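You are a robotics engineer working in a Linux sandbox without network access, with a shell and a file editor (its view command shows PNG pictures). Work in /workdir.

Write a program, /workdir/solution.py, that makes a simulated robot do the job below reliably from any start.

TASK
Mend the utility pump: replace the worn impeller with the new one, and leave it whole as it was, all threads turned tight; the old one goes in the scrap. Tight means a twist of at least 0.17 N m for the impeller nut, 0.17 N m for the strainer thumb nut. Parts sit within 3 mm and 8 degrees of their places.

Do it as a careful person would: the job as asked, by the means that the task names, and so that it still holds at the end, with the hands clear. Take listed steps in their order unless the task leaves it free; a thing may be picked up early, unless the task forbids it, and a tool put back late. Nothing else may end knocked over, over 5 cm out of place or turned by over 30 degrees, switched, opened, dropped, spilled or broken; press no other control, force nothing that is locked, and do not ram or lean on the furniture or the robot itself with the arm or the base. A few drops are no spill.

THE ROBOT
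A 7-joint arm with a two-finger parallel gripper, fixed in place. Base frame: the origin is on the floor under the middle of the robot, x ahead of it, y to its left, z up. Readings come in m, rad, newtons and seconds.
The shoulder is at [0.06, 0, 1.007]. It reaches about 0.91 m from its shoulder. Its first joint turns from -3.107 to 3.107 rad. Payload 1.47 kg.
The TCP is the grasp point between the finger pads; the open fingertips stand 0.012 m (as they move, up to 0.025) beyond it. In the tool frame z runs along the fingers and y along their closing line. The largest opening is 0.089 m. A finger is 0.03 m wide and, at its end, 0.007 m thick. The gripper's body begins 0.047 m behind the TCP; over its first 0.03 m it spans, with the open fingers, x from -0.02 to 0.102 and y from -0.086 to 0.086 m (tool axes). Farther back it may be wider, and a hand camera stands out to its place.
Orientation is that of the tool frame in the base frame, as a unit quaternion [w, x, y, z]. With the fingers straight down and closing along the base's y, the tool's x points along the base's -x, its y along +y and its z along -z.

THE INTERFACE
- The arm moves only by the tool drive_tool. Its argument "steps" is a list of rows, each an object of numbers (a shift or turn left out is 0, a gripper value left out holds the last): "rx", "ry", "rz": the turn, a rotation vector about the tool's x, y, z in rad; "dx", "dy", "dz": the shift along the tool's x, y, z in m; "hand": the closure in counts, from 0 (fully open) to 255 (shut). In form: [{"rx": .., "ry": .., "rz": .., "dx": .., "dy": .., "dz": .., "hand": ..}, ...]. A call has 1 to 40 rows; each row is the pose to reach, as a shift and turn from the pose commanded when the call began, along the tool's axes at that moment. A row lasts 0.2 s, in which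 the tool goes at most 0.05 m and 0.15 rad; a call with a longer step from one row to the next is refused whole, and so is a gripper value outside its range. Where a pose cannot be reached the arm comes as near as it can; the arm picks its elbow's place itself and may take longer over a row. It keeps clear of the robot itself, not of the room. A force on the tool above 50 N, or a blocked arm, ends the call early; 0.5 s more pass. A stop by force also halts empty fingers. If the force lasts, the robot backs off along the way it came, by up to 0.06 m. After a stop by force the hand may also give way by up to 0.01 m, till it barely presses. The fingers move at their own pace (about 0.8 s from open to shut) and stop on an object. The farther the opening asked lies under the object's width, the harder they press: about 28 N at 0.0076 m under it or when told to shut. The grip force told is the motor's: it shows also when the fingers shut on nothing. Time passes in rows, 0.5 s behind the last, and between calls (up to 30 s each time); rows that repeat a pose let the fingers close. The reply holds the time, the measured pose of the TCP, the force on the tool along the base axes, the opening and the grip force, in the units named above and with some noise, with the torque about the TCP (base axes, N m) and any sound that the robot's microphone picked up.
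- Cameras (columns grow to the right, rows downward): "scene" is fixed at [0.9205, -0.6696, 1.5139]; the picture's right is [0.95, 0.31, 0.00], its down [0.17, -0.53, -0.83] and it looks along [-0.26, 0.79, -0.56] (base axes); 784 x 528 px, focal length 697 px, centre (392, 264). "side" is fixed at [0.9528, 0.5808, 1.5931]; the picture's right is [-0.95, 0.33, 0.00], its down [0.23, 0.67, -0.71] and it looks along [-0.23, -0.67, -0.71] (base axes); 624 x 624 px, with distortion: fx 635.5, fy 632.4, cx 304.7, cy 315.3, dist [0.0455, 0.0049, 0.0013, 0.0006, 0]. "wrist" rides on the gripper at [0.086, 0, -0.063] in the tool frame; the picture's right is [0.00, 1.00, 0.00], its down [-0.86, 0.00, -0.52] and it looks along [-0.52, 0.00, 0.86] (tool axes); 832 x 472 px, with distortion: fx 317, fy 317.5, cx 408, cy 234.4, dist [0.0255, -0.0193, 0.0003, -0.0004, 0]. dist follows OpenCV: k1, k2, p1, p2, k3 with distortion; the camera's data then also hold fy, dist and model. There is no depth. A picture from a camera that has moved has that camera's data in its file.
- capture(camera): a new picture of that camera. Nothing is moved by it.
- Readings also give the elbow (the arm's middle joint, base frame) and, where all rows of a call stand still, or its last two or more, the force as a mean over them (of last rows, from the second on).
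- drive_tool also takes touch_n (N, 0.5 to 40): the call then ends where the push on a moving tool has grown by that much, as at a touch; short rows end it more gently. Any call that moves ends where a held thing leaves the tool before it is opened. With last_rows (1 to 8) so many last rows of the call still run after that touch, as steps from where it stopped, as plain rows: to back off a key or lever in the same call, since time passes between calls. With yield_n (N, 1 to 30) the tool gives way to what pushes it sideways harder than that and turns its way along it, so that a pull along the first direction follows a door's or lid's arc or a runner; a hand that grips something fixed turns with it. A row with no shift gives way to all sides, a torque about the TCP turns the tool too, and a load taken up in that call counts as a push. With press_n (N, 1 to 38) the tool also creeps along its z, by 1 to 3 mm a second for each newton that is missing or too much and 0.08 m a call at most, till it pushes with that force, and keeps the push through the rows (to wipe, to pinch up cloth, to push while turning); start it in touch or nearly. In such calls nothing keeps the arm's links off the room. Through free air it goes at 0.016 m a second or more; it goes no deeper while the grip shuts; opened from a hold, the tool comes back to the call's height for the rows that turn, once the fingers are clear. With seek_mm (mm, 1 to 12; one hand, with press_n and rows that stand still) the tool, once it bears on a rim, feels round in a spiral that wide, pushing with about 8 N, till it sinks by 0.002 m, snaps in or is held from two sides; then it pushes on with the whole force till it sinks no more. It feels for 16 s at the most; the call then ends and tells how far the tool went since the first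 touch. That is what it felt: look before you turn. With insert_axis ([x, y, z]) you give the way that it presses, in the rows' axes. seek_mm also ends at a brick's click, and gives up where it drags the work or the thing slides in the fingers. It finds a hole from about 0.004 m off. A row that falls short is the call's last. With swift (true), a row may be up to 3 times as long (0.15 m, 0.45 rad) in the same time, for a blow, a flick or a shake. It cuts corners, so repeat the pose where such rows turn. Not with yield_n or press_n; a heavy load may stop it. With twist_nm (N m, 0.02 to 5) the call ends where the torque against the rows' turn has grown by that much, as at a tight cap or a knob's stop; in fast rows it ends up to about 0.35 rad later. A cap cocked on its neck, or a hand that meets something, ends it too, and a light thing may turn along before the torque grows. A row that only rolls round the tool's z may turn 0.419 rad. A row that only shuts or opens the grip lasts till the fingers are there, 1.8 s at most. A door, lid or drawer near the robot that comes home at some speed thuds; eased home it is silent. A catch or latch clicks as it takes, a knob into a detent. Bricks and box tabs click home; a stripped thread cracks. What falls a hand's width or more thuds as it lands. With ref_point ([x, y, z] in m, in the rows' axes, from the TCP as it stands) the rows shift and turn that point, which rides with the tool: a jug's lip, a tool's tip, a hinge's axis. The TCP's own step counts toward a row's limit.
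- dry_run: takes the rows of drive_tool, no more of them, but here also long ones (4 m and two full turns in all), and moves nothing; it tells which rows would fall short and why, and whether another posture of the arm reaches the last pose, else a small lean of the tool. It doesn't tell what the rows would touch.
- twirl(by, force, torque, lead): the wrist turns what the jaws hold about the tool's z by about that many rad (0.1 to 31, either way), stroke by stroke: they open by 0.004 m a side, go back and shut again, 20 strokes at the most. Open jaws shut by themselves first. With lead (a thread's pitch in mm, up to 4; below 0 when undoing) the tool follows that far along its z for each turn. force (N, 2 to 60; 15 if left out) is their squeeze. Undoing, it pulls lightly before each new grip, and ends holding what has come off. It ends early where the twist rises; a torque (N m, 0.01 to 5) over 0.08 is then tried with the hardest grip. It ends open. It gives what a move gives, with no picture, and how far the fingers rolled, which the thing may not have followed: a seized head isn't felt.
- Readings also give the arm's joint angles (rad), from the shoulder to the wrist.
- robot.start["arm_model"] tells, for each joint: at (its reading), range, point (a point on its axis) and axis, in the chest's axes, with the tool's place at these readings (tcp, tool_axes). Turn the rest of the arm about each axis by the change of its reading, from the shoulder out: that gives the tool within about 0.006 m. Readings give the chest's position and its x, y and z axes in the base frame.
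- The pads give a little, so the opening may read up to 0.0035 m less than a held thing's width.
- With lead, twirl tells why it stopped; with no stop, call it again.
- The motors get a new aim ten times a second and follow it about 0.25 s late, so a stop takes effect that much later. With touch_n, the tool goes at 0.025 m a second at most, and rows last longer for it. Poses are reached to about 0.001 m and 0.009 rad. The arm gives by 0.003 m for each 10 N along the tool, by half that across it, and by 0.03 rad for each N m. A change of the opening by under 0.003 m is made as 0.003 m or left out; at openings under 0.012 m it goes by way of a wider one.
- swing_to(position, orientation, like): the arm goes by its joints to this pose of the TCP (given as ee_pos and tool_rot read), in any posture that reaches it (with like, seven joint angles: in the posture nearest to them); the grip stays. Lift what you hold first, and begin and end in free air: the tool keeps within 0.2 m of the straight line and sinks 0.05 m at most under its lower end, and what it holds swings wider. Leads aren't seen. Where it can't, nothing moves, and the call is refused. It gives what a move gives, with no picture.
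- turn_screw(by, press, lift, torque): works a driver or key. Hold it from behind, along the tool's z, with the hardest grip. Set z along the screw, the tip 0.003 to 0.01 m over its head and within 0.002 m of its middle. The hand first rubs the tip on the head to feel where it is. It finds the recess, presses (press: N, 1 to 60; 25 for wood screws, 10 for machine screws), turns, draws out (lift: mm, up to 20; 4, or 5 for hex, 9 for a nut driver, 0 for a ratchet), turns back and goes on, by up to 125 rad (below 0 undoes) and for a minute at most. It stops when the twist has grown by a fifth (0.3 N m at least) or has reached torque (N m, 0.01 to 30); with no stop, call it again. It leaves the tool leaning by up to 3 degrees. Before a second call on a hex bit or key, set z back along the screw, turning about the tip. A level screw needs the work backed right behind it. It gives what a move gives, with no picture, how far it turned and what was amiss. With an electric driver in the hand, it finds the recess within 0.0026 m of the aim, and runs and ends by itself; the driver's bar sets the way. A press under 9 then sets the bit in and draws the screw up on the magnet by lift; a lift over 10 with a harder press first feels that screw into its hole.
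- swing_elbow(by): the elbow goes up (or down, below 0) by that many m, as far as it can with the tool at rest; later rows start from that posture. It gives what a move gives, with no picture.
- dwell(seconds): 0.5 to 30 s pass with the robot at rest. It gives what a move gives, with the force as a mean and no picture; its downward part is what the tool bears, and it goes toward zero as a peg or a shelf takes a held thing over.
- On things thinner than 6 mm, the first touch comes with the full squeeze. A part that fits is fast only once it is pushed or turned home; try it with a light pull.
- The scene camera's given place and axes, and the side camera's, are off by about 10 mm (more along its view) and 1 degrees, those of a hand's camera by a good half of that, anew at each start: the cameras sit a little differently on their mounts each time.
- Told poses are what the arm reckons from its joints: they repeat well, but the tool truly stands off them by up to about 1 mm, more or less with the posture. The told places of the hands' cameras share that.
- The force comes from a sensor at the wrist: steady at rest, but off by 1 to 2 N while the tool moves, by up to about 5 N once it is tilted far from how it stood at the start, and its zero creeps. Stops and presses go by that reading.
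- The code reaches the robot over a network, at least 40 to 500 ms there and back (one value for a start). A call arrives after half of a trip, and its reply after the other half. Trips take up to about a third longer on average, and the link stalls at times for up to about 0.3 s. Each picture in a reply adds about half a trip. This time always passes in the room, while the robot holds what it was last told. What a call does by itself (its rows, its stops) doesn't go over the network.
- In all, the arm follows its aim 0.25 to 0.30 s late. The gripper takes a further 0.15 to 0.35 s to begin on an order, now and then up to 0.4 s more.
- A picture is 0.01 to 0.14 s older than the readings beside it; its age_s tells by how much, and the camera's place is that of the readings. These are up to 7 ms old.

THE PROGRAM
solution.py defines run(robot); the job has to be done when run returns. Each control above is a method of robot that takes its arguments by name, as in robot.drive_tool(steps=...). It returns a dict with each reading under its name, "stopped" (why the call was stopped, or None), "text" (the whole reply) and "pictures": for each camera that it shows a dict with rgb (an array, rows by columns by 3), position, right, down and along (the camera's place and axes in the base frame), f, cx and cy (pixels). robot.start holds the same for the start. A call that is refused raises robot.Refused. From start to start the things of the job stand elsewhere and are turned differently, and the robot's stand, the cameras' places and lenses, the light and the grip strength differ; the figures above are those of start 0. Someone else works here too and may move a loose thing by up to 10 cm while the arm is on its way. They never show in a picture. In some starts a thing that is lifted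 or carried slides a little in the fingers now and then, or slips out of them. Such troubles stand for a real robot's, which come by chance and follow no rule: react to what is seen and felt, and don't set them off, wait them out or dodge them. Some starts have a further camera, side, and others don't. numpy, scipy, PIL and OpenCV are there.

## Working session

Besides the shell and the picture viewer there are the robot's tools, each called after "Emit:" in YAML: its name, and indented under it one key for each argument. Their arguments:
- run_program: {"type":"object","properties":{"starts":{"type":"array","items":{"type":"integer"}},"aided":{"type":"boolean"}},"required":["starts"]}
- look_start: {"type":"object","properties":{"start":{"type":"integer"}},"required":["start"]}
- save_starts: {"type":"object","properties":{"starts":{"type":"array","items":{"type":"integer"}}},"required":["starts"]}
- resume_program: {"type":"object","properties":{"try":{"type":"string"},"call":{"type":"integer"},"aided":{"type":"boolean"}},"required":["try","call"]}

Start 0 reads:
t: 0.0
ee_pos: [0.3556, -0.094, 1.1886]
tool_rot: [0.0, 0.0, 1.0, 0.0]
wrist_force: [0.0, 0.0, -0.1]
wrist_torque: [0.0, 0.01, 0.0]
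grip_width: 0.0889
grip_force: 0.0
joint angles: [-1.461, -0.702, 0.63, 1.815, 0.412, 1.897, 2.328]
elbow: [0.0739, 0.1588, 1.258]
chest position: [0.0001, -0.0001, 1.007]
chest axes: [[1.0, 0.0, 0.0], [0.0, 1.0, 0.0], [0.0, 0.0, 1.0]]
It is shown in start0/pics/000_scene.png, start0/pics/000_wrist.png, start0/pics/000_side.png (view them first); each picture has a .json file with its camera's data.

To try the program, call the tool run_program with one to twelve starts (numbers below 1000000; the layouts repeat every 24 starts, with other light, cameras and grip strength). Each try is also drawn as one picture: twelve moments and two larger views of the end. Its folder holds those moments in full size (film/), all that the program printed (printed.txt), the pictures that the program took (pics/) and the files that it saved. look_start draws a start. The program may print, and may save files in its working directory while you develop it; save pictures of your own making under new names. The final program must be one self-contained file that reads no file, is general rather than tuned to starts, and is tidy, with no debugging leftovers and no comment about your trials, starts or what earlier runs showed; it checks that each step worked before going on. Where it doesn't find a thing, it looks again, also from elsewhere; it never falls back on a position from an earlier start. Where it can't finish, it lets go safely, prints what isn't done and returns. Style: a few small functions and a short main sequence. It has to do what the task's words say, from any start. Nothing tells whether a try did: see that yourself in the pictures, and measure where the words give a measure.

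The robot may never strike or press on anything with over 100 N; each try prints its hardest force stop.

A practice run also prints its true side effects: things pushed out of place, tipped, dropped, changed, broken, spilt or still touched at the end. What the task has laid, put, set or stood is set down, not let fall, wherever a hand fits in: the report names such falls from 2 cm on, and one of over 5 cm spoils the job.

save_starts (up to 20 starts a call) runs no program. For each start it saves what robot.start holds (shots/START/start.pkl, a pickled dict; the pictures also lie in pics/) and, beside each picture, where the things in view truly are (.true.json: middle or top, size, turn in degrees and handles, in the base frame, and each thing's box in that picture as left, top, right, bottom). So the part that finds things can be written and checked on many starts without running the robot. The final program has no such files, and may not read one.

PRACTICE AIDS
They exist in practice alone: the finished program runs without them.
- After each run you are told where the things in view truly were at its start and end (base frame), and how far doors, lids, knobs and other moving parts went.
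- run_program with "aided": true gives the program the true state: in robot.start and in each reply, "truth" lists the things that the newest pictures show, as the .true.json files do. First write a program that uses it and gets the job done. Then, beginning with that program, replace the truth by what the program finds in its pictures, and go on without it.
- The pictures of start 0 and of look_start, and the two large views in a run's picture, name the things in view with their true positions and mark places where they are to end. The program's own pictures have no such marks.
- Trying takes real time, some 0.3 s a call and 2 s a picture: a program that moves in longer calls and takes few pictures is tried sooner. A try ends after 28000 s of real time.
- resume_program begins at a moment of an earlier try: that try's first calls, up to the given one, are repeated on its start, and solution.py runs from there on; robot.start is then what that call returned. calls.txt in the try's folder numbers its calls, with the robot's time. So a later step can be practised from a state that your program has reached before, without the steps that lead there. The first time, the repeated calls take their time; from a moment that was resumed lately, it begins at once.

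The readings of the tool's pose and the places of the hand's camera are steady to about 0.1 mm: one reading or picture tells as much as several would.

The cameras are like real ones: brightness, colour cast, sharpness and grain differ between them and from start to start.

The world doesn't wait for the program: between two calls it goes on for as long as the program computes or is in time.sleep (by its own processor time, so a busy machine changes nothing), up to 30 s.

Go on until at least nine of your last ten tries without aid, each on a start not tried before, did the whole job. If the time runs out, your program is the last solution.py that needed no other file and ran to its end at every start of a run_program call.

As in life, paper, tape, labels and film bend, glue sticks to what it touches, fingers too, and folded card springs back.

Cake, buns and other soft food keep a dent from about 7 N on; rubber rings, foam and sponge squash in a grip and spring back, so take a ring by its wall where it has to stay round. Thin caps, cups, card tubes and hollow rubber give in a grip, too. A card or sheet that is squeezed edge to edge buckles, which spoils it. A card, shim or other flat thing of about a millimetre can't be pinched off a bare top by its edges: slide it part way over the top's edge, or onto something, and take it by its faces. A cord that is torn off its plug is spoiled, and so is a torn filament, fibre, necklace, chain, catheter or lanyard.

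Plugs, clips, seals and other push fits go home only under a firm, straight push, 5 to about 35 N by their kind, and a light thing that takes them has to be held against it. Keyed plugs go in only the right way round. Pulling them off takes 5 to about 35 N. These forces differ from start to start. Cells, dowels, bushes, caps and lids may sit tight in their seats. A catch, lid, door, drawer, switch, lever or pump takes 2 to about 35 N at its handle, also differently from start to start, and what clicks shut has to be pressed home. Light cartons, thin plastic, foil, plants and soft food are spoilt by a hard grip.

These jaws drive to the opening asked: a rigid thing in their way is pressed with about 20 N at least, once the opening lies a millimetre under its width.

```bash
cd /workdir; ls -laR . | head -50; cat start0/pics/*.json; nproc; free -g; python3 -V; pip list 2>/dev/null
```

```text
.:
total 16
drwxr-xr-x  4 agent agent 4096 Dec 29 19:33 .
drwxr-xr-x 22 root  root  4096 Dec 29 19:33 ..
drwxr-xr-x  2 agent agent 4096 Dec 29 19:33 pics
drwxr-xr-x  3 agent agent 4096 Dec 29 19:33 start0

./pics:
total 8
drwxr-xr-x 2 agent agent 4096 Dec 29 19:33 .
drwxr-xr-x 4 agent agent 4096 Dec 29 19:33 ..

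./start0:
total 12
drwxr-xr-x 3 agent agent 4096 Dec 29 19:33 .
drwxr-xr-x 4 agent agent 4096 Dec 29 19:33 ..
drwxr-xr-x 2 agent agent 4096 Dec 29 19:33 pics

./start0/pics:
total 1736
drwxr-xr-x 2 agent agent   4096 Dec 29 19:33 .
drwxr-xr-x 3 agent agent   4096 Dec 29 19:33 ..
-rw-r--r-- 1 agent agent    198 Jan  1  1970 000_scene.json
-rw-r--r-- 1 agent agent 661692 Jan  1  1970 000_scene.png
-rw-r--r-- 1 agent agent    275 Jan  1  1970 000_side.json
-rw-r--r-- 1 agent agent 578855 Jan  1  1970 000_side.png
-rw-r--r-- 1 agent agent    275 Jan  1  1970 000_wrist.json
-rw-r--r-- 1 agent agent 511086 Jan  1  1970 000_wrist.png
{"position": [0.9205, -0.6696, 1.5139], "right": [0.9507, 0.3102, 0.0], "down": [0.1741, -0.5335, -0.8277], "along": [-0.2567, 0.7869, -0.5612], "f": 696.6, "cx": 392.0, "cy": 264.0, "age_s": 0.136}{"position": [0.9528, 0.5808, 1.5931], "right": [-0.9451, 0.3269, 0.0], "down": [0.2306, 0.6667, -0.7088], "along": [-0.2317, -0.6698, -0.7055], "f": 635.5, "cx": 304.7, "cy": 315.3, "fy": 632.4, "dist": [0.0455, 0.0049, 0.0013, 0.0006, 0], "model": "radial", "age_s": 0.126}{"position": [0.2712, -0.0933, 1.2517], "right": [0.0002, 1.0, 0.0003], "down": [0.8559, -0.0003, 0.5172], "along": [0.5172, 0.0001, -0.8559], "f": 317.0, "cx": 408.0, "cy": 234.4, "fy": 317.5, "dist": [0.0255, -0.0193, 0.0003, -0.0004, 0], "model": "radial", "age_s": 0.131}2
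               total        used        free      shared  buff/cache   available
Mem:               3           0           3           0           0           3
Swap:              0           0           0
Python 3.13.15
```

View /workdir/start0/pics/000_scene.png

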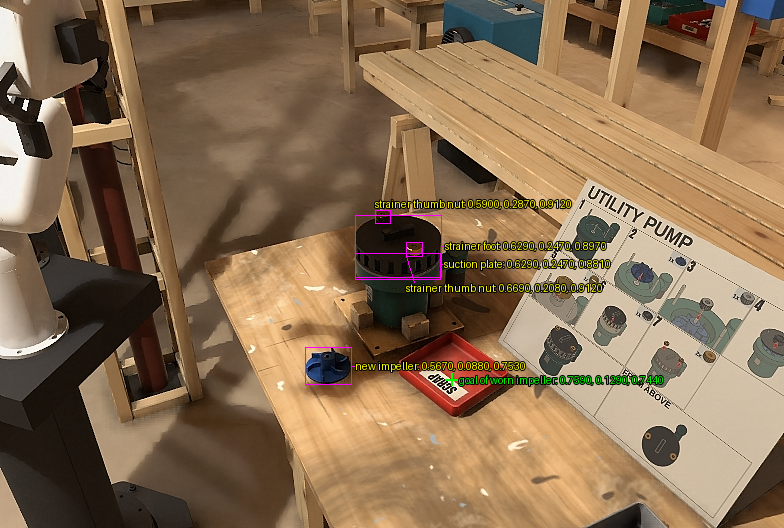

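View /workdir/start0/pics/000_wrist.png

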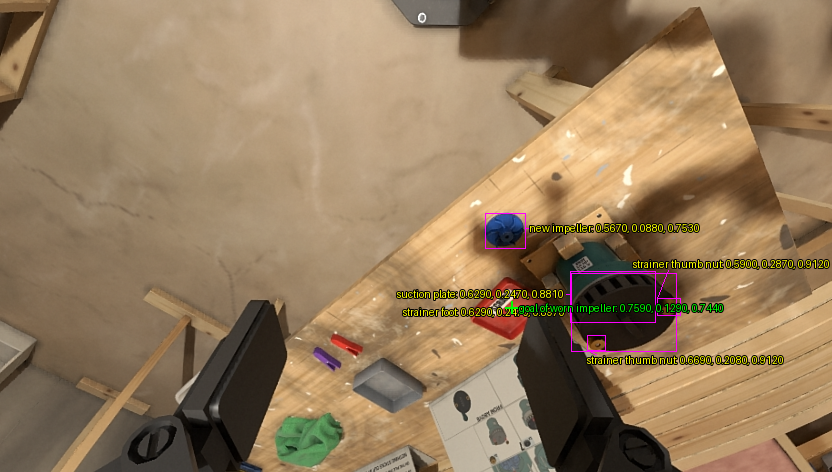

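View /workdir/start0/pics/000_side.png

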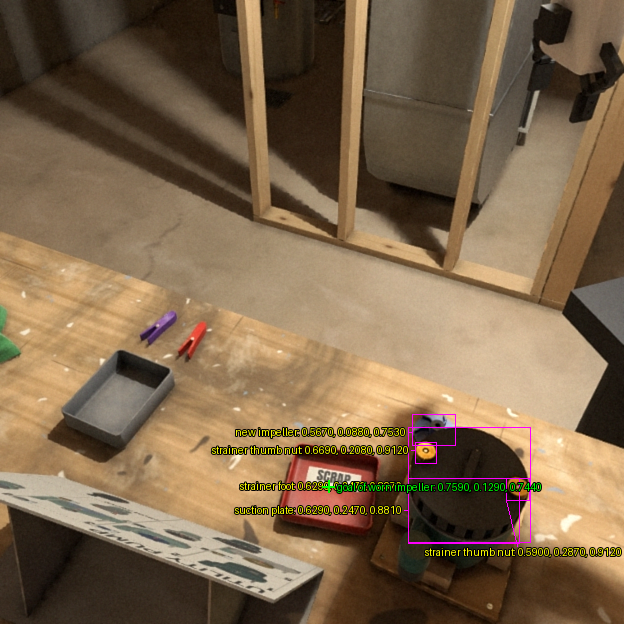

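Emit:
save_starts:
  starts: [0,1,2,3,4,5,6,7,8,9,10,11]

```text
shots/0: start.pkl, pics/000_scene.true.json, pics/000_wrist.true.json, pics/000_side.true.json
shots/1: start.pkl, pics/000_scene.true.json, pics/000_wrist.true.json, pics/000_side.true.json
shots/2: start.pkl, pics/000_scene.true.json, pics/000_wrist.true.json, pics/000_side.true.json
shots/3: start.pkl, pics/000_scene.true.json, pics/000_wrist.true.json, pics/000_side.true.json
shots/4: start.pkl, pics/000_scene.true.json, pics/000_wrist.true.json, pics/000_side.true.json
shots/5: start.pkl, pics/000_scene.true.json, pics/000_wrist.true.json, pics/000_side.true.json
shots/6: start.pkl, pics/000_scene.true.json, pics/000_wrist.true.json, pics/000_side.true.json
shots/7: start.pkl, pics/000_scene.true.json, pics/000_wrist.true.json, pics/000_side.true.json
shots/8: start.pkl, pics/000_scene.true.json, pics/000_wrist.true.json, pics/000_side.true.json
shots/9: start.pkl, pics/000_scene.true.json, pics/000_wrist.true.json, pics/000_side.true.json
shots/10: start.pkl, pics/000_scene.true.json, pics/000_wrist.true.json, pics/000_side.true.json
shots/11: start.pkl, pics/000_scene.true.json, pics/000_wrist.true.json, pics/000_side.true.json
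```

View /tmp/a.png

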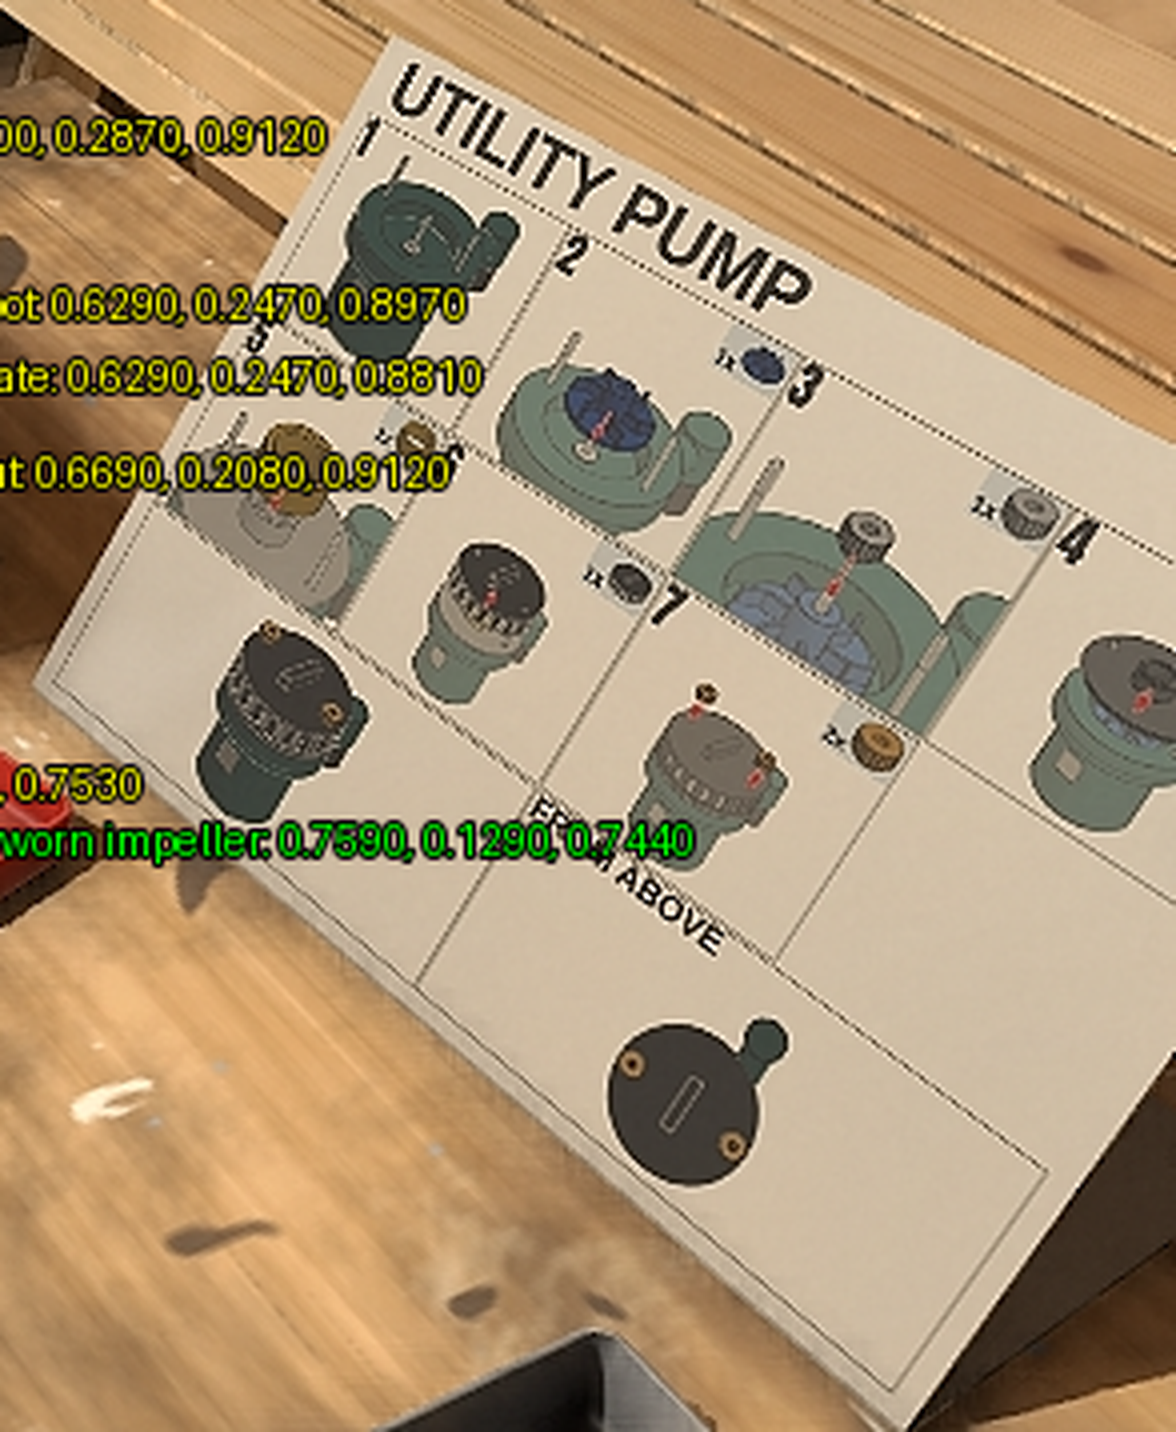

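Emit:
save_starts:
  starts: [12,13,14,15,16,17,18,19,20,21,22,23]

```text
shots/12: start.pkl, pics/000_scene.true.json, pics/000_wrist.true.json, pics/000_side.true.json
shots/13: start.pkl, pics/000_scene.true.json, pics/000_wrist.true.json, pics/000_side.true.json
shots/14: start.pkl, pics/000_scene.true.json, pics/000_wrist.true.json, pics/000_side.true.json
shots/15: start.pkl, pics/000_scene.true.json, pics/000_wrist.true.json, pics/000_side.true.json
shots/16: start.pkl, pics/000_scene.true.json, pics/000_wrist.true.json, pics/000_side.true.json
shots/17: start.pkl, pics/000_scene.true.json, pics/000_wrist.true.json, pics/000_side.true.json
shots/18: start.pkl, pics/000_scene.true.json, pics/000_wrist.true.json, pics/000_side.true.json
shots/19: start.pkl, pics/000_scene.true.json, pics/000_wrist.true.json, pics/000_side.true.json
shots/20: start.pkl, pics/000_scene.true.json, pics/000_wrist.true.json, pics/000_side.true.json
shots/21: start.pkl, pics/000_scene.true.json, pics/000_wrist.true.json, pics/000_side.true.json
shots/22: start.pkl, pics/000_scene.true.json, pics/000_wrist.true.json, pics/000_side.true.json
shots/23: start.pkl, pics/000_scene.true.json, pics/000_wrist.true.json, pics/000_side.true.json
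```

```bash
cd /workdir; ls shots/0 shots/0/pics; cat shots/0/pics/000_scene.true.json; echo; python3 -c "
import pickle
d=pickle.load(open('shots/0/start.pkl','rb'))
for k,v in d.items():
    if k=='pictures':
        for c,p in v.items(): print(c,{a:(b if a!='rgb' else b.shape) for a,b in p.items()})
    else: print(k,repr(v))
"
```

```text
shots/0:
pics
start.pkl

shots/0/pics:
000_scene.json
000_scene.png
000_scene.true.json
000_side.json
000_side.png
000_side.true.json
000_wrist.json
000_wrist.png
000_wrist.true.json
{"time_s": 0.0, "things": [{"name": "new impeller", "centre": [0.567, 0.088, 0.753], "size": [0.067, 0.07, 0.026], "yaw": 137.0, "tilt": 0, "foot_top_z": [0.74, 0.766], "box": [305, 347, 351, 384]}, {"name": "suction plate", "centre": [0.629, 0.247, 0.881], "size": [0.14, 0.14, 0.022], "yaw": -45.0, "tilt": 0, "foot_top_z": [0.87, 0.892], "box": [355, 253, 440, 279]}, {"name": "strainer foot", "centre": [0.629, 0.247, 0.897], "size": [0.14, 0.14, 0.047], "yaw": -45.0, "tilt": 0, "foot_top_z": [0.874, 0.921], "box": [355, 215, 441, 277]}, {"name": "strainer thumb nut", "centre": [0.59, 0.287, 0.912], "size": [0.022, 0.022, 0.014], "yaw": -45.0, "tilt": 0, "foot_top_z": [0.905, 0.919], "box": [375, 210, 390, 223]}, {"name": "strainer thumb nut", "centre": [0.669, 0.208, 0.912], "size": [0.022, 0.022, 0.014], "yaw": -45.0, "tilt": 0, "foot_top_z": [0.905, 0.919], "box": [406, 242, 422, 256]}, {"name": "scrap", "top": [0.759, 0.129, 0.744], "size": [0.12, 0.11], "yaw": 149.0}]}
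stopped None
text 't: 0.0\nee_pos: [0.3556, -0.094, 1.1886]\ntool_rot: [0.0, 0.0, 1.0, 0.0]\nwrist_force: [0.0, 0.0, -0.1]\nwrist_torque: [0.0, 0.01, 0.0]\ngrip_width: 0.0889\ngrip_force: 0.0\njoint angles: [-1.461, -0.702, 0.63, 1.815, 0.412, 1.897, 2.328]\nelbow: [0.0739, 0.1588, 1.258]\nchest position: [0.0001, -0.0001, 1.007]\nchest axes: [[1.0, 0.0, 0.0], [0.0, 1.0, 0.0], [0.0, 0.0, 1.0]]'
t 0.0
ee_pos [0.3556, -0.094, 1.1886]
tool_rot [0.0, 0.0, 1.0, 0.0]
wrist_force [0.0, 0.0, -0.1]
wrist_torque [0.0, 0.01, 0.0]
grip_width 0.0889
grip_force 0.0
joint angles [-1.461, -0.702, 0.63, 1.815, 0.412, 1.897, 2.328]
elbow [0.0739, 0.1588, 1.258]
chest position [0.0001, -0.0001, 1.007]
chest axes [[1.0, 0.0, 0.0], [0.0, 1.0, 0.0], [0.0, 0.0, 1.0]]
scene {'position': array([ 0.9205, -0.6696,  1.5139]), 'right': array([0.9507, 0.3102, 0.    ]), 'down': array([ 0.1741, -0.5335, -0.8277]), 'along': array([-0.2567,  0.7869, -0.5612]), 'f': 696.6, 'cx': 392.0, 'cy': 264.0, 'age_s': 0.136, 'rgb': (528, 784, 3)}
wrist {'position': array([ 0.2712, -0.0933,  1.2517]), 'right': array([2.e-04, 1.e+00, 3.e-04]), 'down': array([ 8.559e-01, -3.000e-04,  5.172e-01]), 'along': array([ 5.172e-01,  1.000e-04, -8.559e-01]), 'f': 317.0, 'cx': 408.0, 'cy': 234.4, 'fy': 317.5, 'dist': array([ 0.0255, -0.0193,  0.0003, -0.0004,  0.    ]), 'model': 'radial', 'age_s': 0.131, 'rgb': (472, 832, 3)}
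side {'position': array([0.9528, 0.5808, 1.5931]), 'right': array([-0.9451,  0.3269,  0.    ]), 'down': array([ 0.2306,  0.6667, -0.7088]), 'along': array([-0.2317, -0.6698, -0.7055]), 'f': 635.5, 'cx': 304.7, 'cy': 315.3, 'fy': 632.4, 'dist': array([0.0455, 0.0049, 0.0013, 0.0006, 0.    ]), 'model': 'radial', 'age_s': 0.126, 'rgb': (624, 624, 3)}
arm_model {'at': [-1.46102, -0.7011, 0.63024, 1.81514, 0.4126, 1.89735, 2.32897], 'range': [[-3.05433, 3.05433], [-2.02458, 2.05949], [-3.05433, 3.05433], [-0.05236, 3.15905], [-3.05433, 3.05433], [-1.65806, 3.10669], [-3.05433, 3.05433]], 'point': [[0.06, 0.0, 0.0], [0.06, 0.0, 0.0], [0.0393, 0.1879, 0.2239], [0.0736, 0.1591, 0.2512], [0.3035, -0.0386, 0.4284], [0.3035, -0.0386, 0.4284], [0.3557, -0.0939, 0.3313]], 'axis': [[0.0, 0.0, 1.0], [0.994, 0.1096, 0.0], [-0.0707, 0.6412, 0.7641], [0.7537, 0.5361, -0.3802], [0.6511, -0.6879, 0.3208], [0.7264, 0.6873, -0.0005], [-0.0004, -0.0003, -1.0]], 'slides': [False, False, False, False, False, False, False], 'tcp': [0.3557, -0.0939, 0.1816], 'tool_axes': [[-1.0, 0.0003, 0.0004], [0.0003, 1.0, -0.0003], [-0.0004, -0.0003, -1.0]]}
```

```bash
cd /workdir; cat > /tmp/tr.py <<'E'
import json,glob,pickle
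for s in range(24):
    d=pickle.load(open(f'shots/{s}/start.pkl','rb'))
    print('==',s,d['ee_pos'],d['tool_rot'],d['chest position'],[ (c,d['pictures'][c]['rgb'].shape[:2]) for c in d['pictures']] if 'pictures' in d else [k for k in ('scene','side','wrist') if k in d])
    seen={}
    for f in glob.glob(f'shots/{s}/pics/*.true.json'):
        for t in json.load(open(f))['things']:
            seen[(t['name'],tuple(t.get('centre',t.get('top'))))]=t
    for k,t in sorted(seen.items()):
        print('  ',k[0],k[1],t['size'],t['yaw'],t.get('foot_top_z',''))
E
python3 /tmp/tr.py
```

```text
== 0 [0.3556, -0.094, 1.1886] [0.0, 0.0, 1.0, 0.0] [0.0001, -0.0001, 1.007] [('scene', (528, 784)), ('wrist', (472, 832)), ('side', (624, 624))]
   new impeller (0.567, 0.088, 0.753) [0.067, 0.07, 0.026] 137.0 [0.74, 0.766]
   scrap (0.759, 0.129, 0.744) [0.12, 0.11] 149.0 
   strainer foot (0.629, 0.247, 0.897) [0.14, 0.14, 0.047] -45.0 [0.874, 0.921]
   strainer thumb nut (0.59, 0.287, 0.912) [0.022, 0.022, 0.014] -45.0 [0.905, 0.919]
   strainer thumb nut (0.669, 0.208, 0.912) [0.022, 0.022, 0.014] -45.0 [0.905, 0.919]
   suction plate (0.629, 0.247, 0.881) [0.14, 0.14, 0.022] -45.0 [0.87, 0.892]
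== 1 [0.3214, -0.3602, 1.1785] [-0.001, 0.0, 1.0, 0.001] [-0.0001, 0.0001, 1.007] [('scene', (528, 784)), ('wrist', (472, 832)), ('side', (624, 624))]
   new impeller (0.391, -0.257, 0.753) [0.067, 0.07, 0.026] -114.0 [0.74, 0.766]
   scrap (0.54, -0.49, 0.744) [0.12, 0.11] -90.0 
   strainer foot (0.52, -0.22, 0.897) [0.14, 0.14, 0.047] -90.0 [0.874, 0.921]
   strainer thumb nut (0.52, -0.276, 0.912) [0.022, 0.022, 0.014] -90.0 [0.905, 0.919]
   strainer thumb nut (0.52, -0.164, 0.912) [0.022, 0.022, 0.014] -90.0 [0.905, 0.919]
   suction plate (0.52, -0.22, 0.881) [0.14, 0.14, 0.022] -90.0 [0.87, 0.892]
== 2 [0.3774, 0.1069, 1.1836] [0.0, 0.001, 1.0, 0.0] [0.0, -0.0001, 1.007] [('scene', (528, 784)), ('wrist', (472, 832)), ('side', (624, 624))]
   new impeller (0.325, -0.353, 0.753) [0.067, 0.07, 0.026] 128.0 [0.74, 0.766]
   scrap (0.478, -0.287, 0.744) [0.12, 0.11] -21.0 
   strainer foot (0.47, -0.12, 0.897) [0.14, 0.14, 0.047] -90.0 [0.874, 0.921]
   strainer thumb nut (0.47, -0.176, 0.912) [0.022, 0.022, 0.014] -90.0 [0.905, 0.919]
   strainer thumb nut (0.47, -0.064, 0.912) [0.022, 0.022, 0.014] -90.0 [0.905, 0.919]
   suction plate (0.47, -0.12, 0.881) [0.14, 0.14, 0.022] -90.0 [0.87, 0.892]
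== 3 [0.1675, 0.3821, 1.1669] [0.0, 0.0, 1.0, 0.0] [0.0, 0.0001, 1.0072] [('scene', (528, 784)), ('wrist', (472, 832)), ('side', (624, 624))]
   new impeller (0.457, 0.277, 0.753) [0.067, 0.07, 0.026] 26.0 [0.74, 0.766]
   scrap (0.624, 0.173, 0.744) [0.12, 0.11] -109.0 
   strainer foot (0.559, 0.389, 0.897) [0.14, 0.14, 0.047] -45.0 [0.874, 0.921]
   strainer thumb nut (0.519, 0.429, 0.912) [0.022, 0.022, 0.014] -45.0 [0.905, 0.919]
   strainer thumb nut (0.598, 0.349, 0.912) [0.022, 0.022, 0.014] -45.0 [0.905, 0.919]
   suction plate (0.559, 0.389, 0.881) [0.14, 0.14, 0.022] -45.0 [0.87, 0.892]
== 4 [0.3774, 0.1037, 1.1391] [0.001, 0.0, 1.0, 0.0] [-0.0002, -0.0001, 1.0071] [('scene', (528, 784)), ('wrist', (472, 832)), ('side', (624, 624))]
   new impeller (0.551, 0.103, 0.753) [0.067, 0.07, 0.026] -36.0 [0.74, 0.766]
   scrap (0.764, 0.141, 0.744) [0.12, 0.11] -45.0 
   strainer foot (0.559, 0.318, 0.897) [0.14, 0.14, 0.047] -45.0 [0.874, 0.921]
   strainer thumb nut (0.519, 0.358, 0.912) [0.022, 0.022, 0.014] -45.0 [0.905, 0.919]
   strainer thumb nut (0.598, 0.279, 0.912) [0.022, 0.022, 0.014] -45.0 [0.905, 0.919]
   suction plate (0.559, 0.318, 0.881) [0.14, 0.14, 0.022] -45.0 [0.87, 0.892]
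== 5 [0.4493, -0.1261, 1.1547] [0.0, 0.0, 1.0, 0.0] [-0.0001, -0.0, 1.0069] [('scene', (528, 784)), ('wrist', (472, 832)), ('side', (624, 624))]
   inlet filter sleeve (0.594, 0.354, 0.886) [0.057, 0.057, 0.024] -45.0 [0.874, 0.898]
   new impeller (0.566, 0.195, 0.753) [0.067, 0.07, 0.026] -120.0 [0.74, 0.766]
   scrap (0.655, 0.054, 0.744) [0.12, 0.11] 80.0 
   strainer foot (0.594, 0.354, 0.897) [0.14, 0.14, 0.047] -45.0 [0.874, 0.921]
   strainer thumb nut (0.554, 0.393, 0.912) [0.022, 0.022, 0.014] -45.0 [0.905, 0.919]
   strainer thumb nut (0.634, 0.314, 0.912) [0.022, 0.022, 0.014] -45.0 [0.905, 0.919]
   suction plate (0.594, 0.354, 0.881) [0.14, 0.14, 0.022] -45.0 [0.87, 0.892]
== 6 [0.3888, -0.0488, 1.1793] [0.0, -0.001, 1.0, -0.001] [-0.0, 0.0001, 1.007] [('scene', (528, 784)), ('wrist', (472, 832)), ('side', (624, 624))]
   new impeller (0.293, -0.237, 0.753) [0.067, 0.07, 0.026] 35.0 [0.74, 0.766]
   scrap (0.486, -0.277, 0.744) [0.12, 0.11] -1.0 
   strainer foot (0.47, -0.12, 0.897) [0.14, 0.14, 0.047] -90.0 [0.874, 0.921]
   strainer thumb nut (0.47, -0.176, 0.912) [0.022, 0.022, 0.014] -90.0 [0.905, 0.919]
   strainer thumb nut (0.47, -0.064, 0.912) [0.022, 0.022, 0.014] -90.0 [0.905, 0.919]
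   suction plate (0.47, -0.12, 0.881) [0.14, 0.14, 0.022] -90.0 [0.87, 0.892]
== 7 [0.3914, 0.0115, 1.102] [0.001, 0.0, 1.0, -0.001] [-0.0001, -0.0001, 1.0069] [('scene', (528, 784)), ('wrist', (472, 832)), ('side', (624, 624))]
   new impeller (0.497, -0.198, 0.753) [0.067, 0.07, 0.026] 154.0 [0.74, 0.766]
   scrap (0.54, -0.34, 0.744) [0.12, 0.11] -90.0 
   strainer foot (0.52, -0.07, 0.897) [0.14, 0.14, 0.047] -90.0 [0.874, 0.921]
   strainer thumb nut (0.52, -0.126, 0.912) [0.022, 0.022, 0.014] -90.0 [0.905, 0.919]
   strainer thumb nut (0.52, -0.014, 0.912) [0.022, 0.022, 0.014] -90.0 [0.905, 0.919]
   suction plate (0.52, -0.07, 0.881) [0.14, 0.14, 0.022] -90.0 [0.87, 0.892]
== 8 [0.2402, 0.3778, 1.1367] [0.0, 0.0, 1.0, 0.0] [0.0001, 0.0, 1.0069] [('scene', (528, 784)), ('wrist', (472, 832)), ('side', (624, 624))]
   new impeller (0.53, 0.042, 0.753) [0.067, 0.07, 0.026] 43.0 [0.74, 0.766]
   scrap (0.658, 0.177, 0.744) [0.12, 0.11] -45.0 
   strainer foot (0.453, 0.354, 0.897) [0.14, 0.14, 0.047] -45.0 [0.874, 0.921]
   strainer thumb nut (0.413, 0.393, 0.912) [0.022, 0.022, 0.014] -45.0 [0.905, 0.919]
   strainer thumb nut (0.492, 0.314, 0.912) [0.022, 0.022, 0.014] -45.0 [0.905, 0.919]
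   suction plate (0.453, 0.354, 0.881) [0.14, 0.14, 0.022] -45.0 [0.87, 0.892]
== 9 [0.3911, 0.0105, 1.124] [0.001, -0.001, 1.0, -0.001] [-0.0001, -0.0, 1.007] [('scene', (528, 784)), ('wrist', (472, 832)), ('side', (624, 624))]
   new impeller (0.352, 0.174, 0.753) [0.067, 0.07, 0.026] 25.0 [0.74, 0.766]
   scrap (0.693, 0.141, 0.744) [0.12, 0.11] -45.0 
   strainer foot (0.488, 0.318, 0.897) [0.14, 0.14, 0.047] -45.0 [0.874, 0.921]
   strainer thumb nut (0.448, 0.358, 0.912) [0.022, 0.022, 0.014] -45.0 [0.905, 0.919]
   strainer thumb nut (0.528, 0.279, 0.912) [0.022, 0.022, 0.014] -45.0 [0.905, 0.919]
   suction plate (0.488, 0.318, 0.881) [0.14, 0.14, 0.022] -45.0 [0.87, 0.892]
== 10 [0.2929, 0.3584, 1.1834] [0.0, -0.001, 1.0, 0.0] [-0.0001, -0.0002, 1.0069] [('scene', (528, 784)), ('wrist', (472, 832)), ('side', (624, 624))]
   new impeller (0.686, -0.029, 0.753) [0.067, 0.07, 0.026] 79.0 [0.74, 0.766]
   scrap (0.799, 0.106, 0.744) [0.12, 0.11] -45.0 
   strainer foot (0.594, 0.283, 0.897) [0.14, 0.14, 0.047] -45.0 [0.874, 0.921]
   strainer thumb nut (0.554, 0.322, 0.912) [0.022, 0.022, 0.014] -45.0 [0.905, 0.919]
   strainer thumb nut (0.634, 0.243, 0.912) [0.022, 0.022, 0.014] -45.0 [0.905, 0.919]
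   suction plate (0.594, 0.283, 0.881) [0.14, 0.14, 0.022] -45.0 [0.87, 0.892]
== 11 [0.169, 0.3346, 1.1522] [0.0, 0.0, 1.0, 0.0] [0.0001, -0.0001, 1.0071] [('scene', (528, 784)), ('wrist', (472, 832)), ('side', (624, 624))]
   new impeller (0.448, 0.172, 0.753) [0.067, 0.07, 0.026] -153.0 [0.74, 0.766]
   scrap (0.693, 0.212, 0.744) [0.12, 0.11] -45.0 
   strainer foot (0.488, 0.389, 0.897) [0.14, 0.14, 0.047] -45.0 [0.874, 0.921]
   strainer thumb nut (0.448, 0.429, 0.912) [0.022, 0.022, 0.014] -45.0 [0.905, 0.919]
   strainer thumb nut (0.528, 0.349, 0.912) [0.022, 0.022, 0.014] -45.0 [0.905, 0.919]
   suction plate (0.488, 0.389, 0.881) [0.14, 0.14, 0.022] -45.0 [0.87, 0.892]
== 12 [0.3315, 0.4186, 1.1213] [0.0, 0.0, 1.0, 0.0] [-0.0001, 0.0001, 1.007] [('scene', (528, 784)), ('wrist', (472, 832)), ('side', (624, 624))]
   new impeller (0.537, 0.044, 0.753) [0.067, 0.07, 0.026] -24.0 [0.74, 0.766]
   scrap (0.68, 0.121, 0.744) [0.12, 0.11] -177.0 
   strainer foot (0.559, 0.247, 0.897) [0.14, 0.14, 0.047] -45.0 [0.874, 0.921]
   strainer thumb nut (0.519, 0.287, 0.912) [0.022, 0.022, 0.014] -45.0 [0.905, 0.919]
   strainer thumb nut (0.598, 0.208, 0.912) [0.022, 0.022, 0.014] -45.0 [0.905, 0.919]
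   suction plate (0.559, 0.247, 0.881) [0.14, 0.14, 0.022] -45.0 [0.87, 0.892]
== 13 [0.3747, -0.2713, 1.1534] [0.0, 0.001, 1.0, 0.0] [0.0, 0.0002, 1.0069] [('scene', (528, 784)), ('wrist', (472, 832)), ('side', (624, 624))]
   new impeller (0.29, -0.243, 0.753) [0.067, 0.07, 0.026] 147.0 [0.74, 0.766]
   scrap (0.443, -0.328, 0.744) [0.12, 0.11] 18.0 
   scrap tray (0.443, -0.328, 0.752) [0.13, 0.12, 0.025] 18.0 [0.74, 0.765]
   strainer foot (0.47, -0.12, 0.897) [0.14, 0.14, 0.047] -90.0 [0.874, 0.921]
   strainer thumb nut (0.47, -0.176, 0.912) [0.022, 0.022, 0.014] -90.0 [0.905, 0.919]
   strainer thumb nut (0.47, -0.064, 0.912) [0.022, 0.022, 0.014] -90.0 [0.905, 0.919]
   suction plate (0.47, -0.12, 0.881) [0.14, 0.14, 0.022] -90.0 [0.87, 0.892]
== 14 [0.3453, 0.2889, 1.1724] [0.0, 0.0, 1.0, -0.001] [0.0001, 0.0001, 1.007] [('scene', (528, 784)), ('wrist', (472, 832)), ('side', (624, 624))]
   new impeller (0.695, 0.074, 0.753) [0.067, 0.07, 0.026] -41.0 [0.74, 0.766]
   scrap (0.593, 0.243, 0.744) [0.12, 0.11] 40.0 
   strainer foot (0.488, 0.389, 0.897) [0.14, 0.14, 0.047] -45.0 [0.874, 0.921]
   strainer thumb nut (0.448, 0.429, 0.912) [0.022, 0.022, 0.014] -45.0 [0.905, 0.919]
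   strainer thumb nut (0.528, 0.349, 0.912) [0.022, 0.022, 0.014] -45.0 [0.905, 0.919]
   suction plate (0.488, 0.389, 0.881) [0.14, 0.14, 0.022] -45.0 [0.87, 0.892]
== 15 [0.3184, -0.0364, 1.1988] [0.0, 0.0, 1.0, 0.0] [-0.0, -0.0, 1.0069] [('scene', (528, 784)), ('wrist', (472, 832)), ('side', (624, 624))]
   new impeller (0.528, 0.243, 0.753) [0.067, 0.07, 0.026] -11.0 [0.74, 0.766]
   scrap (0.693, 0.212, 0.744) [0.12, 0.11] -45.0 
   strainer foot (0.488, 0.389, 0.897) [0.14, 0.14, 0.047] -45.0 [0.874, 0.921]
   strainer thumb nut (0.448, 0.429, 0.912) [0.022, 0.022, 0.014] -45.0 [0.905, 0.919]
   strainer thumb nut (0.528, 0.349, 0.912) [0.022, 0.022, 0.014] -45.0 [0.905, 0.919]
   suction plate (0.488, 0.389, 0.881) [0.14, 0.14, 0.022] -45.0 [0.87, 0.892]
== 16 [-0.0828, 0.429, 1.1871] [0.0, 0.001, 1.0, -0.001] [0.0001, -0.0001, 1.0069] [('scene', (528, 784)), ('wrist', (472, 832)), ('side', (624, 624))]
   new impeller (0.182, 0.345, 0.753) [0.067, 0.07, 0.026] 178.0 [0.74, 0.766]
   scrap (0.391, 0.472, 0.744) [0.12, 0.11] -151.0 
   strainer foot (0.17, 0.52, 0.897) [0.14, 0.14, 0.047] 0.0 [0.874, 0.921]
   strainer thumb nut (0.114, 0.52, 0.912) [0.022, 0.022, 0.014] 0.0 [0.905, 0.919]
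   strainer thumb nut (0.226, 0.52, 0.912) [0.022, 0.022, 0.014] 0.0 [0.905, 0.919]
   suction plate (0.17, 0.52, 0.881) [0.14, 0.14, 0.022] 0.0 [0.87, 0.892]
== 17 [0.387, -0.06, 1.1654] [0.0, 0.0, 1.0, 0.001] [0.0001, 0.0001, 1.0069] [('scene', (528, 784)), ('wrist', (472, 832)), ('side', (624, 624))]
   new impeller (0.433, -0.364, 0.753) [0.067, 0.07, 0.026] -98.0 [0.74, 0.766]
   scrap (0.49, -0.49, 0.744) [0.12, 0.11] -90.0 
   strainer foot (0.47, -0.22, 0.897) [0.14, 0.14, 0.047] -90.0 [0.874, 0.921]
   strainer thumb nut (0.47, -0.276, 0.912) [0.022, 0.022, 0.014] -90.0 [0.905, 0.919]
   strainer thumb nut (0.47, -0.164, 0.912) [0.022, 0.022, 0.014] -90.0 [0.905, 0.919]
   suction plate (0.47, -0.22, 0.881) [0.14, 0.14, 0.022] -90.0 [0.87, 0.892]
== 18 [0.3178, 0.3365, 1.1996] [0.0, 0.0, 1.0, 0.0] [0.0, 0.0001, 1.007] [('scene', (528, 784)), ('wrist', (472, 832)), ('side', (624, 624))]
   new impeller (0.256, 0.353, 0.753) [0.067, 0.07, 0.026] 21.0 [0.74, 0.766]
   scrap (0.327, 0.477, 0.744) [0.12, 0.11] -179.0 
   strainer foot (0.17, 0.52, 0.897) [0.14, 0.14, 0.047] 0.0 [0.874, 0.921]
   strainer thumb nut (0.114, 0.52, 0.912) [0.022, 0.022, 0.014] 0.0 [0.905, 0.919]
   strainer thumb nut (0.226, 0.52, 0.912) [0.022, 0.022, 0.014] 0.0 [0.905, 0.919]
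   suction plate (0.17, 0.52, 0.881) [0.14, 0.14, 0.022] 0.0 [0.87, 0.892]
== 19 [0.2652, 0.409, 1.1057] [0.0, 0.0, 1.0, 0.0] [-0.0001, -0.0, 1.0069] [('scene', (528, 784)), ('wrist', (472, 832)), ('side', (624, 624))]
   inlet filter sleeve (0.488, 0.318, 0.886) [0.057, 0.057, 0.024] -45.0 [0.874, 0.898]
   new impeller (0.409, 0.162, 0.753) [0.067, 0.07, 0.026] 129.0 [0.74, 0.766]
   scrap (0.621, 0.184, 0.744) [0.12, 0.11] -51.0 
   strainer foot (0.488, 0.318, 0.897) [0.14, 0.14, 0.047] -45.0 [0.874, 0.921]
   strainer thumb nut (0.448, 0.358, 0.912) [0.022, 0.022, 0.014] -45.0 [0.905, 0.919]
   strainer thumb nut (0.528, 0.279, 0.912) [0.022, 0.022, 0.014] -45.0 [0.905, 0.919]
   suction plate (0.488, 0.318, 0.881) [0.14, 0.14, 0.022] -45.0 [0.87, 0.892]
== 20 [0.3948, 0.1445, 1.13] [0.0, 0.0, 1.0, 0.0] [0.0002, -0.0001, 1.007] [('scene', (528, 784)), ('wrist', (472, 832)), ('side', (624, 624))]
   new impeller (0.474, 0.102, 0.753) [0.067, 0.07, 0.026] 121.0 [0.74, 0.766]
   scrap (0.615, 0.201, 0.744) [0.12, 0.11] -108.0 
   scrap tray (0.615, 0.201, 0.752) [0.13, 0.12, 0.025] -108.0 [0.74, 0.765]
   strainer foot (0.488, 0.318, 0.897) [0.14, 0.14, 0.047] -45.0 [0.874, 0.921]
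   strainer thumb nut (0.448, 0.358, 0.912) [0.022, 0.022, 0.014] -45.0 [0.905, 0.919]
   strainer thumb nut (0.528, 0.279, 0.912) [0.022, 0.022, 0.014] -45.0 [0.905, 0.919]
   suction plate (0.488, 0.318, 0.881) [0.14, 0.14, 0.022] -45.0 [0.87, 0.892]
== 21 [0.4079, 0.2562, 1.1944] [0.0, 0.001, 1.0, 0.0] [0.0001, 0.0, 1.0069] [('scene', (528, 784)), ('wrist', (472, 832)), ('side', (624, 624))]
   new impeller (0.631, 0.008, 0.753) [0.067, 0.07, 0.026] -85.0 [0.74, 0.766]
   scrap (0.764, 0.071, 0.744) [0.12, 0.11] -45.0 
   strainer foot (0.559, 0.247, 0.897) [0.14, 0.14, 0.047] -45.0 [0.874, 0.921]
   strainer thumb nut (0.519, 0.287, 0.912) [0.022, 0.022, 0.014] -45.0 [0.905, 0.919]
   strainer thumb nut (0.598, 0.208, 0.912) [0.022, 0.022, 0.014] -45.0 [0.905, 0.919]
   suction plate (0.559, 0.247, 0.881) [0.14, 0.14, 0.022] -45.0 [0.87, 0.892]
== 22 [0.1833, 0.3701, 1.163] [0.0, 0.0, 1.0, 0.0] [-0.0003, 0.0001, 1.0069] [('scene', (528, 784)), ('wrist', (472, 832)), ('side', (624, 624))]
   new impeller (0.486, 0.211, 0.753) [0.067, 0.07, 0.026] -120.0 [0.74, 0.766]
   scrap (0.728, 0.177, 0.744) [0.12, 0.11] -45.0 
   strainer foot (0.523, 0.354, 0.897) [0.14, 0.14, 0.047] -45.0 [0.874, 0.921]
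   strainer thumb nut (0.484, 0.393, 0.912) [0.022, 0.022, 0.014] -45.0 [0.905, 0.919]
   strainer thumb nut (0.563, 0.314, 0.912) [0.022, 0.022, 0.014] -45.0 [0.905, 0.919]
   suction plate (0.523, 0.354, 0.881) [0.14, 0.14, 0.022] -45.0 [0.87, 0.892]
== 23 [0.319, 0.0285, 1.1982] [0.0, -0.001, 1.0, 0.0] [-0.0002, 0.0001, 1.007] [('scene', (528, 784)), ('wrist', (472, 832)), ('side', (624, 624))]
   new impeller (0.331, -0.217, 0.753) [0.067, 0.07, 0.026] 21.0 [0.74, 0.766]
   scrap (0.54, -0.39, 0.744) [0.12, 0.11] -90.0 
   strainer foot (0.52, -0.12, 0.897) [0.14, 0.14, 0.047] -90.0 [0.874, 0.921]
   strainer thumb nut (0.52, -0.176, 0.912) [0.022, 0.022, 0.014] -90.0 [0.905, 0.919]
   strainer thumb nut (0.52, -0.064, 0.912) [0.022, 0.022, 0.014] -90.0 [0.905, 0.919]
   suction plate (0.52, -0.12, 0.881) [0.14, 0.14, 0.022] -90.0 [0.87, 0.892]
```

```bash
cd /workdir; cat > /tmp/mont.py <<'E'
import sys
from PIL import Image, ImageDraw
def mont(files,out,cols,w,labels=None):
    ims=[Image.open(f).convert('RGB') if isinstance(f,str) else f for f in files]
    ims=[i.resize((w,int(i.height*w/i.width)),Image.LANCZOS) for i in ims]
    h=max(i.height for i in ims); rows=(len(ims)+cols-1)//cols
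    M=Image.new('RGB',(cols*w,rows*h))
    for k,i in enumerate(ims):
        M.paste(i,(k%cols*w,k//cols*h))
        ImageDraw.Draw(M).text((k%cols*w+3,k//cols*h+3),str(labels[k] if labels else k),fill=(255,255,0))
    M.save(out)
if __name__=='__main__':
    mont(sys.argv[4:],sys.argv[1],int(sys.argv[2]),int(sys.argv[3]))
E
python3 /tmp/mont.py /tmp/a.png 3 640 $(for i in 0 1 2 3 4 5 6 7 8 9 10 11; do echo shots/$i/pics/000_scene.png; done); python3 /tmp/mont.py /tmp/b.png 3 640 $(for i in 12 13 14 15 16 17 18 19 20 21 22 23; do echo shots/$i/pics/000_scene.png; done)
```

```text
(no output)
```

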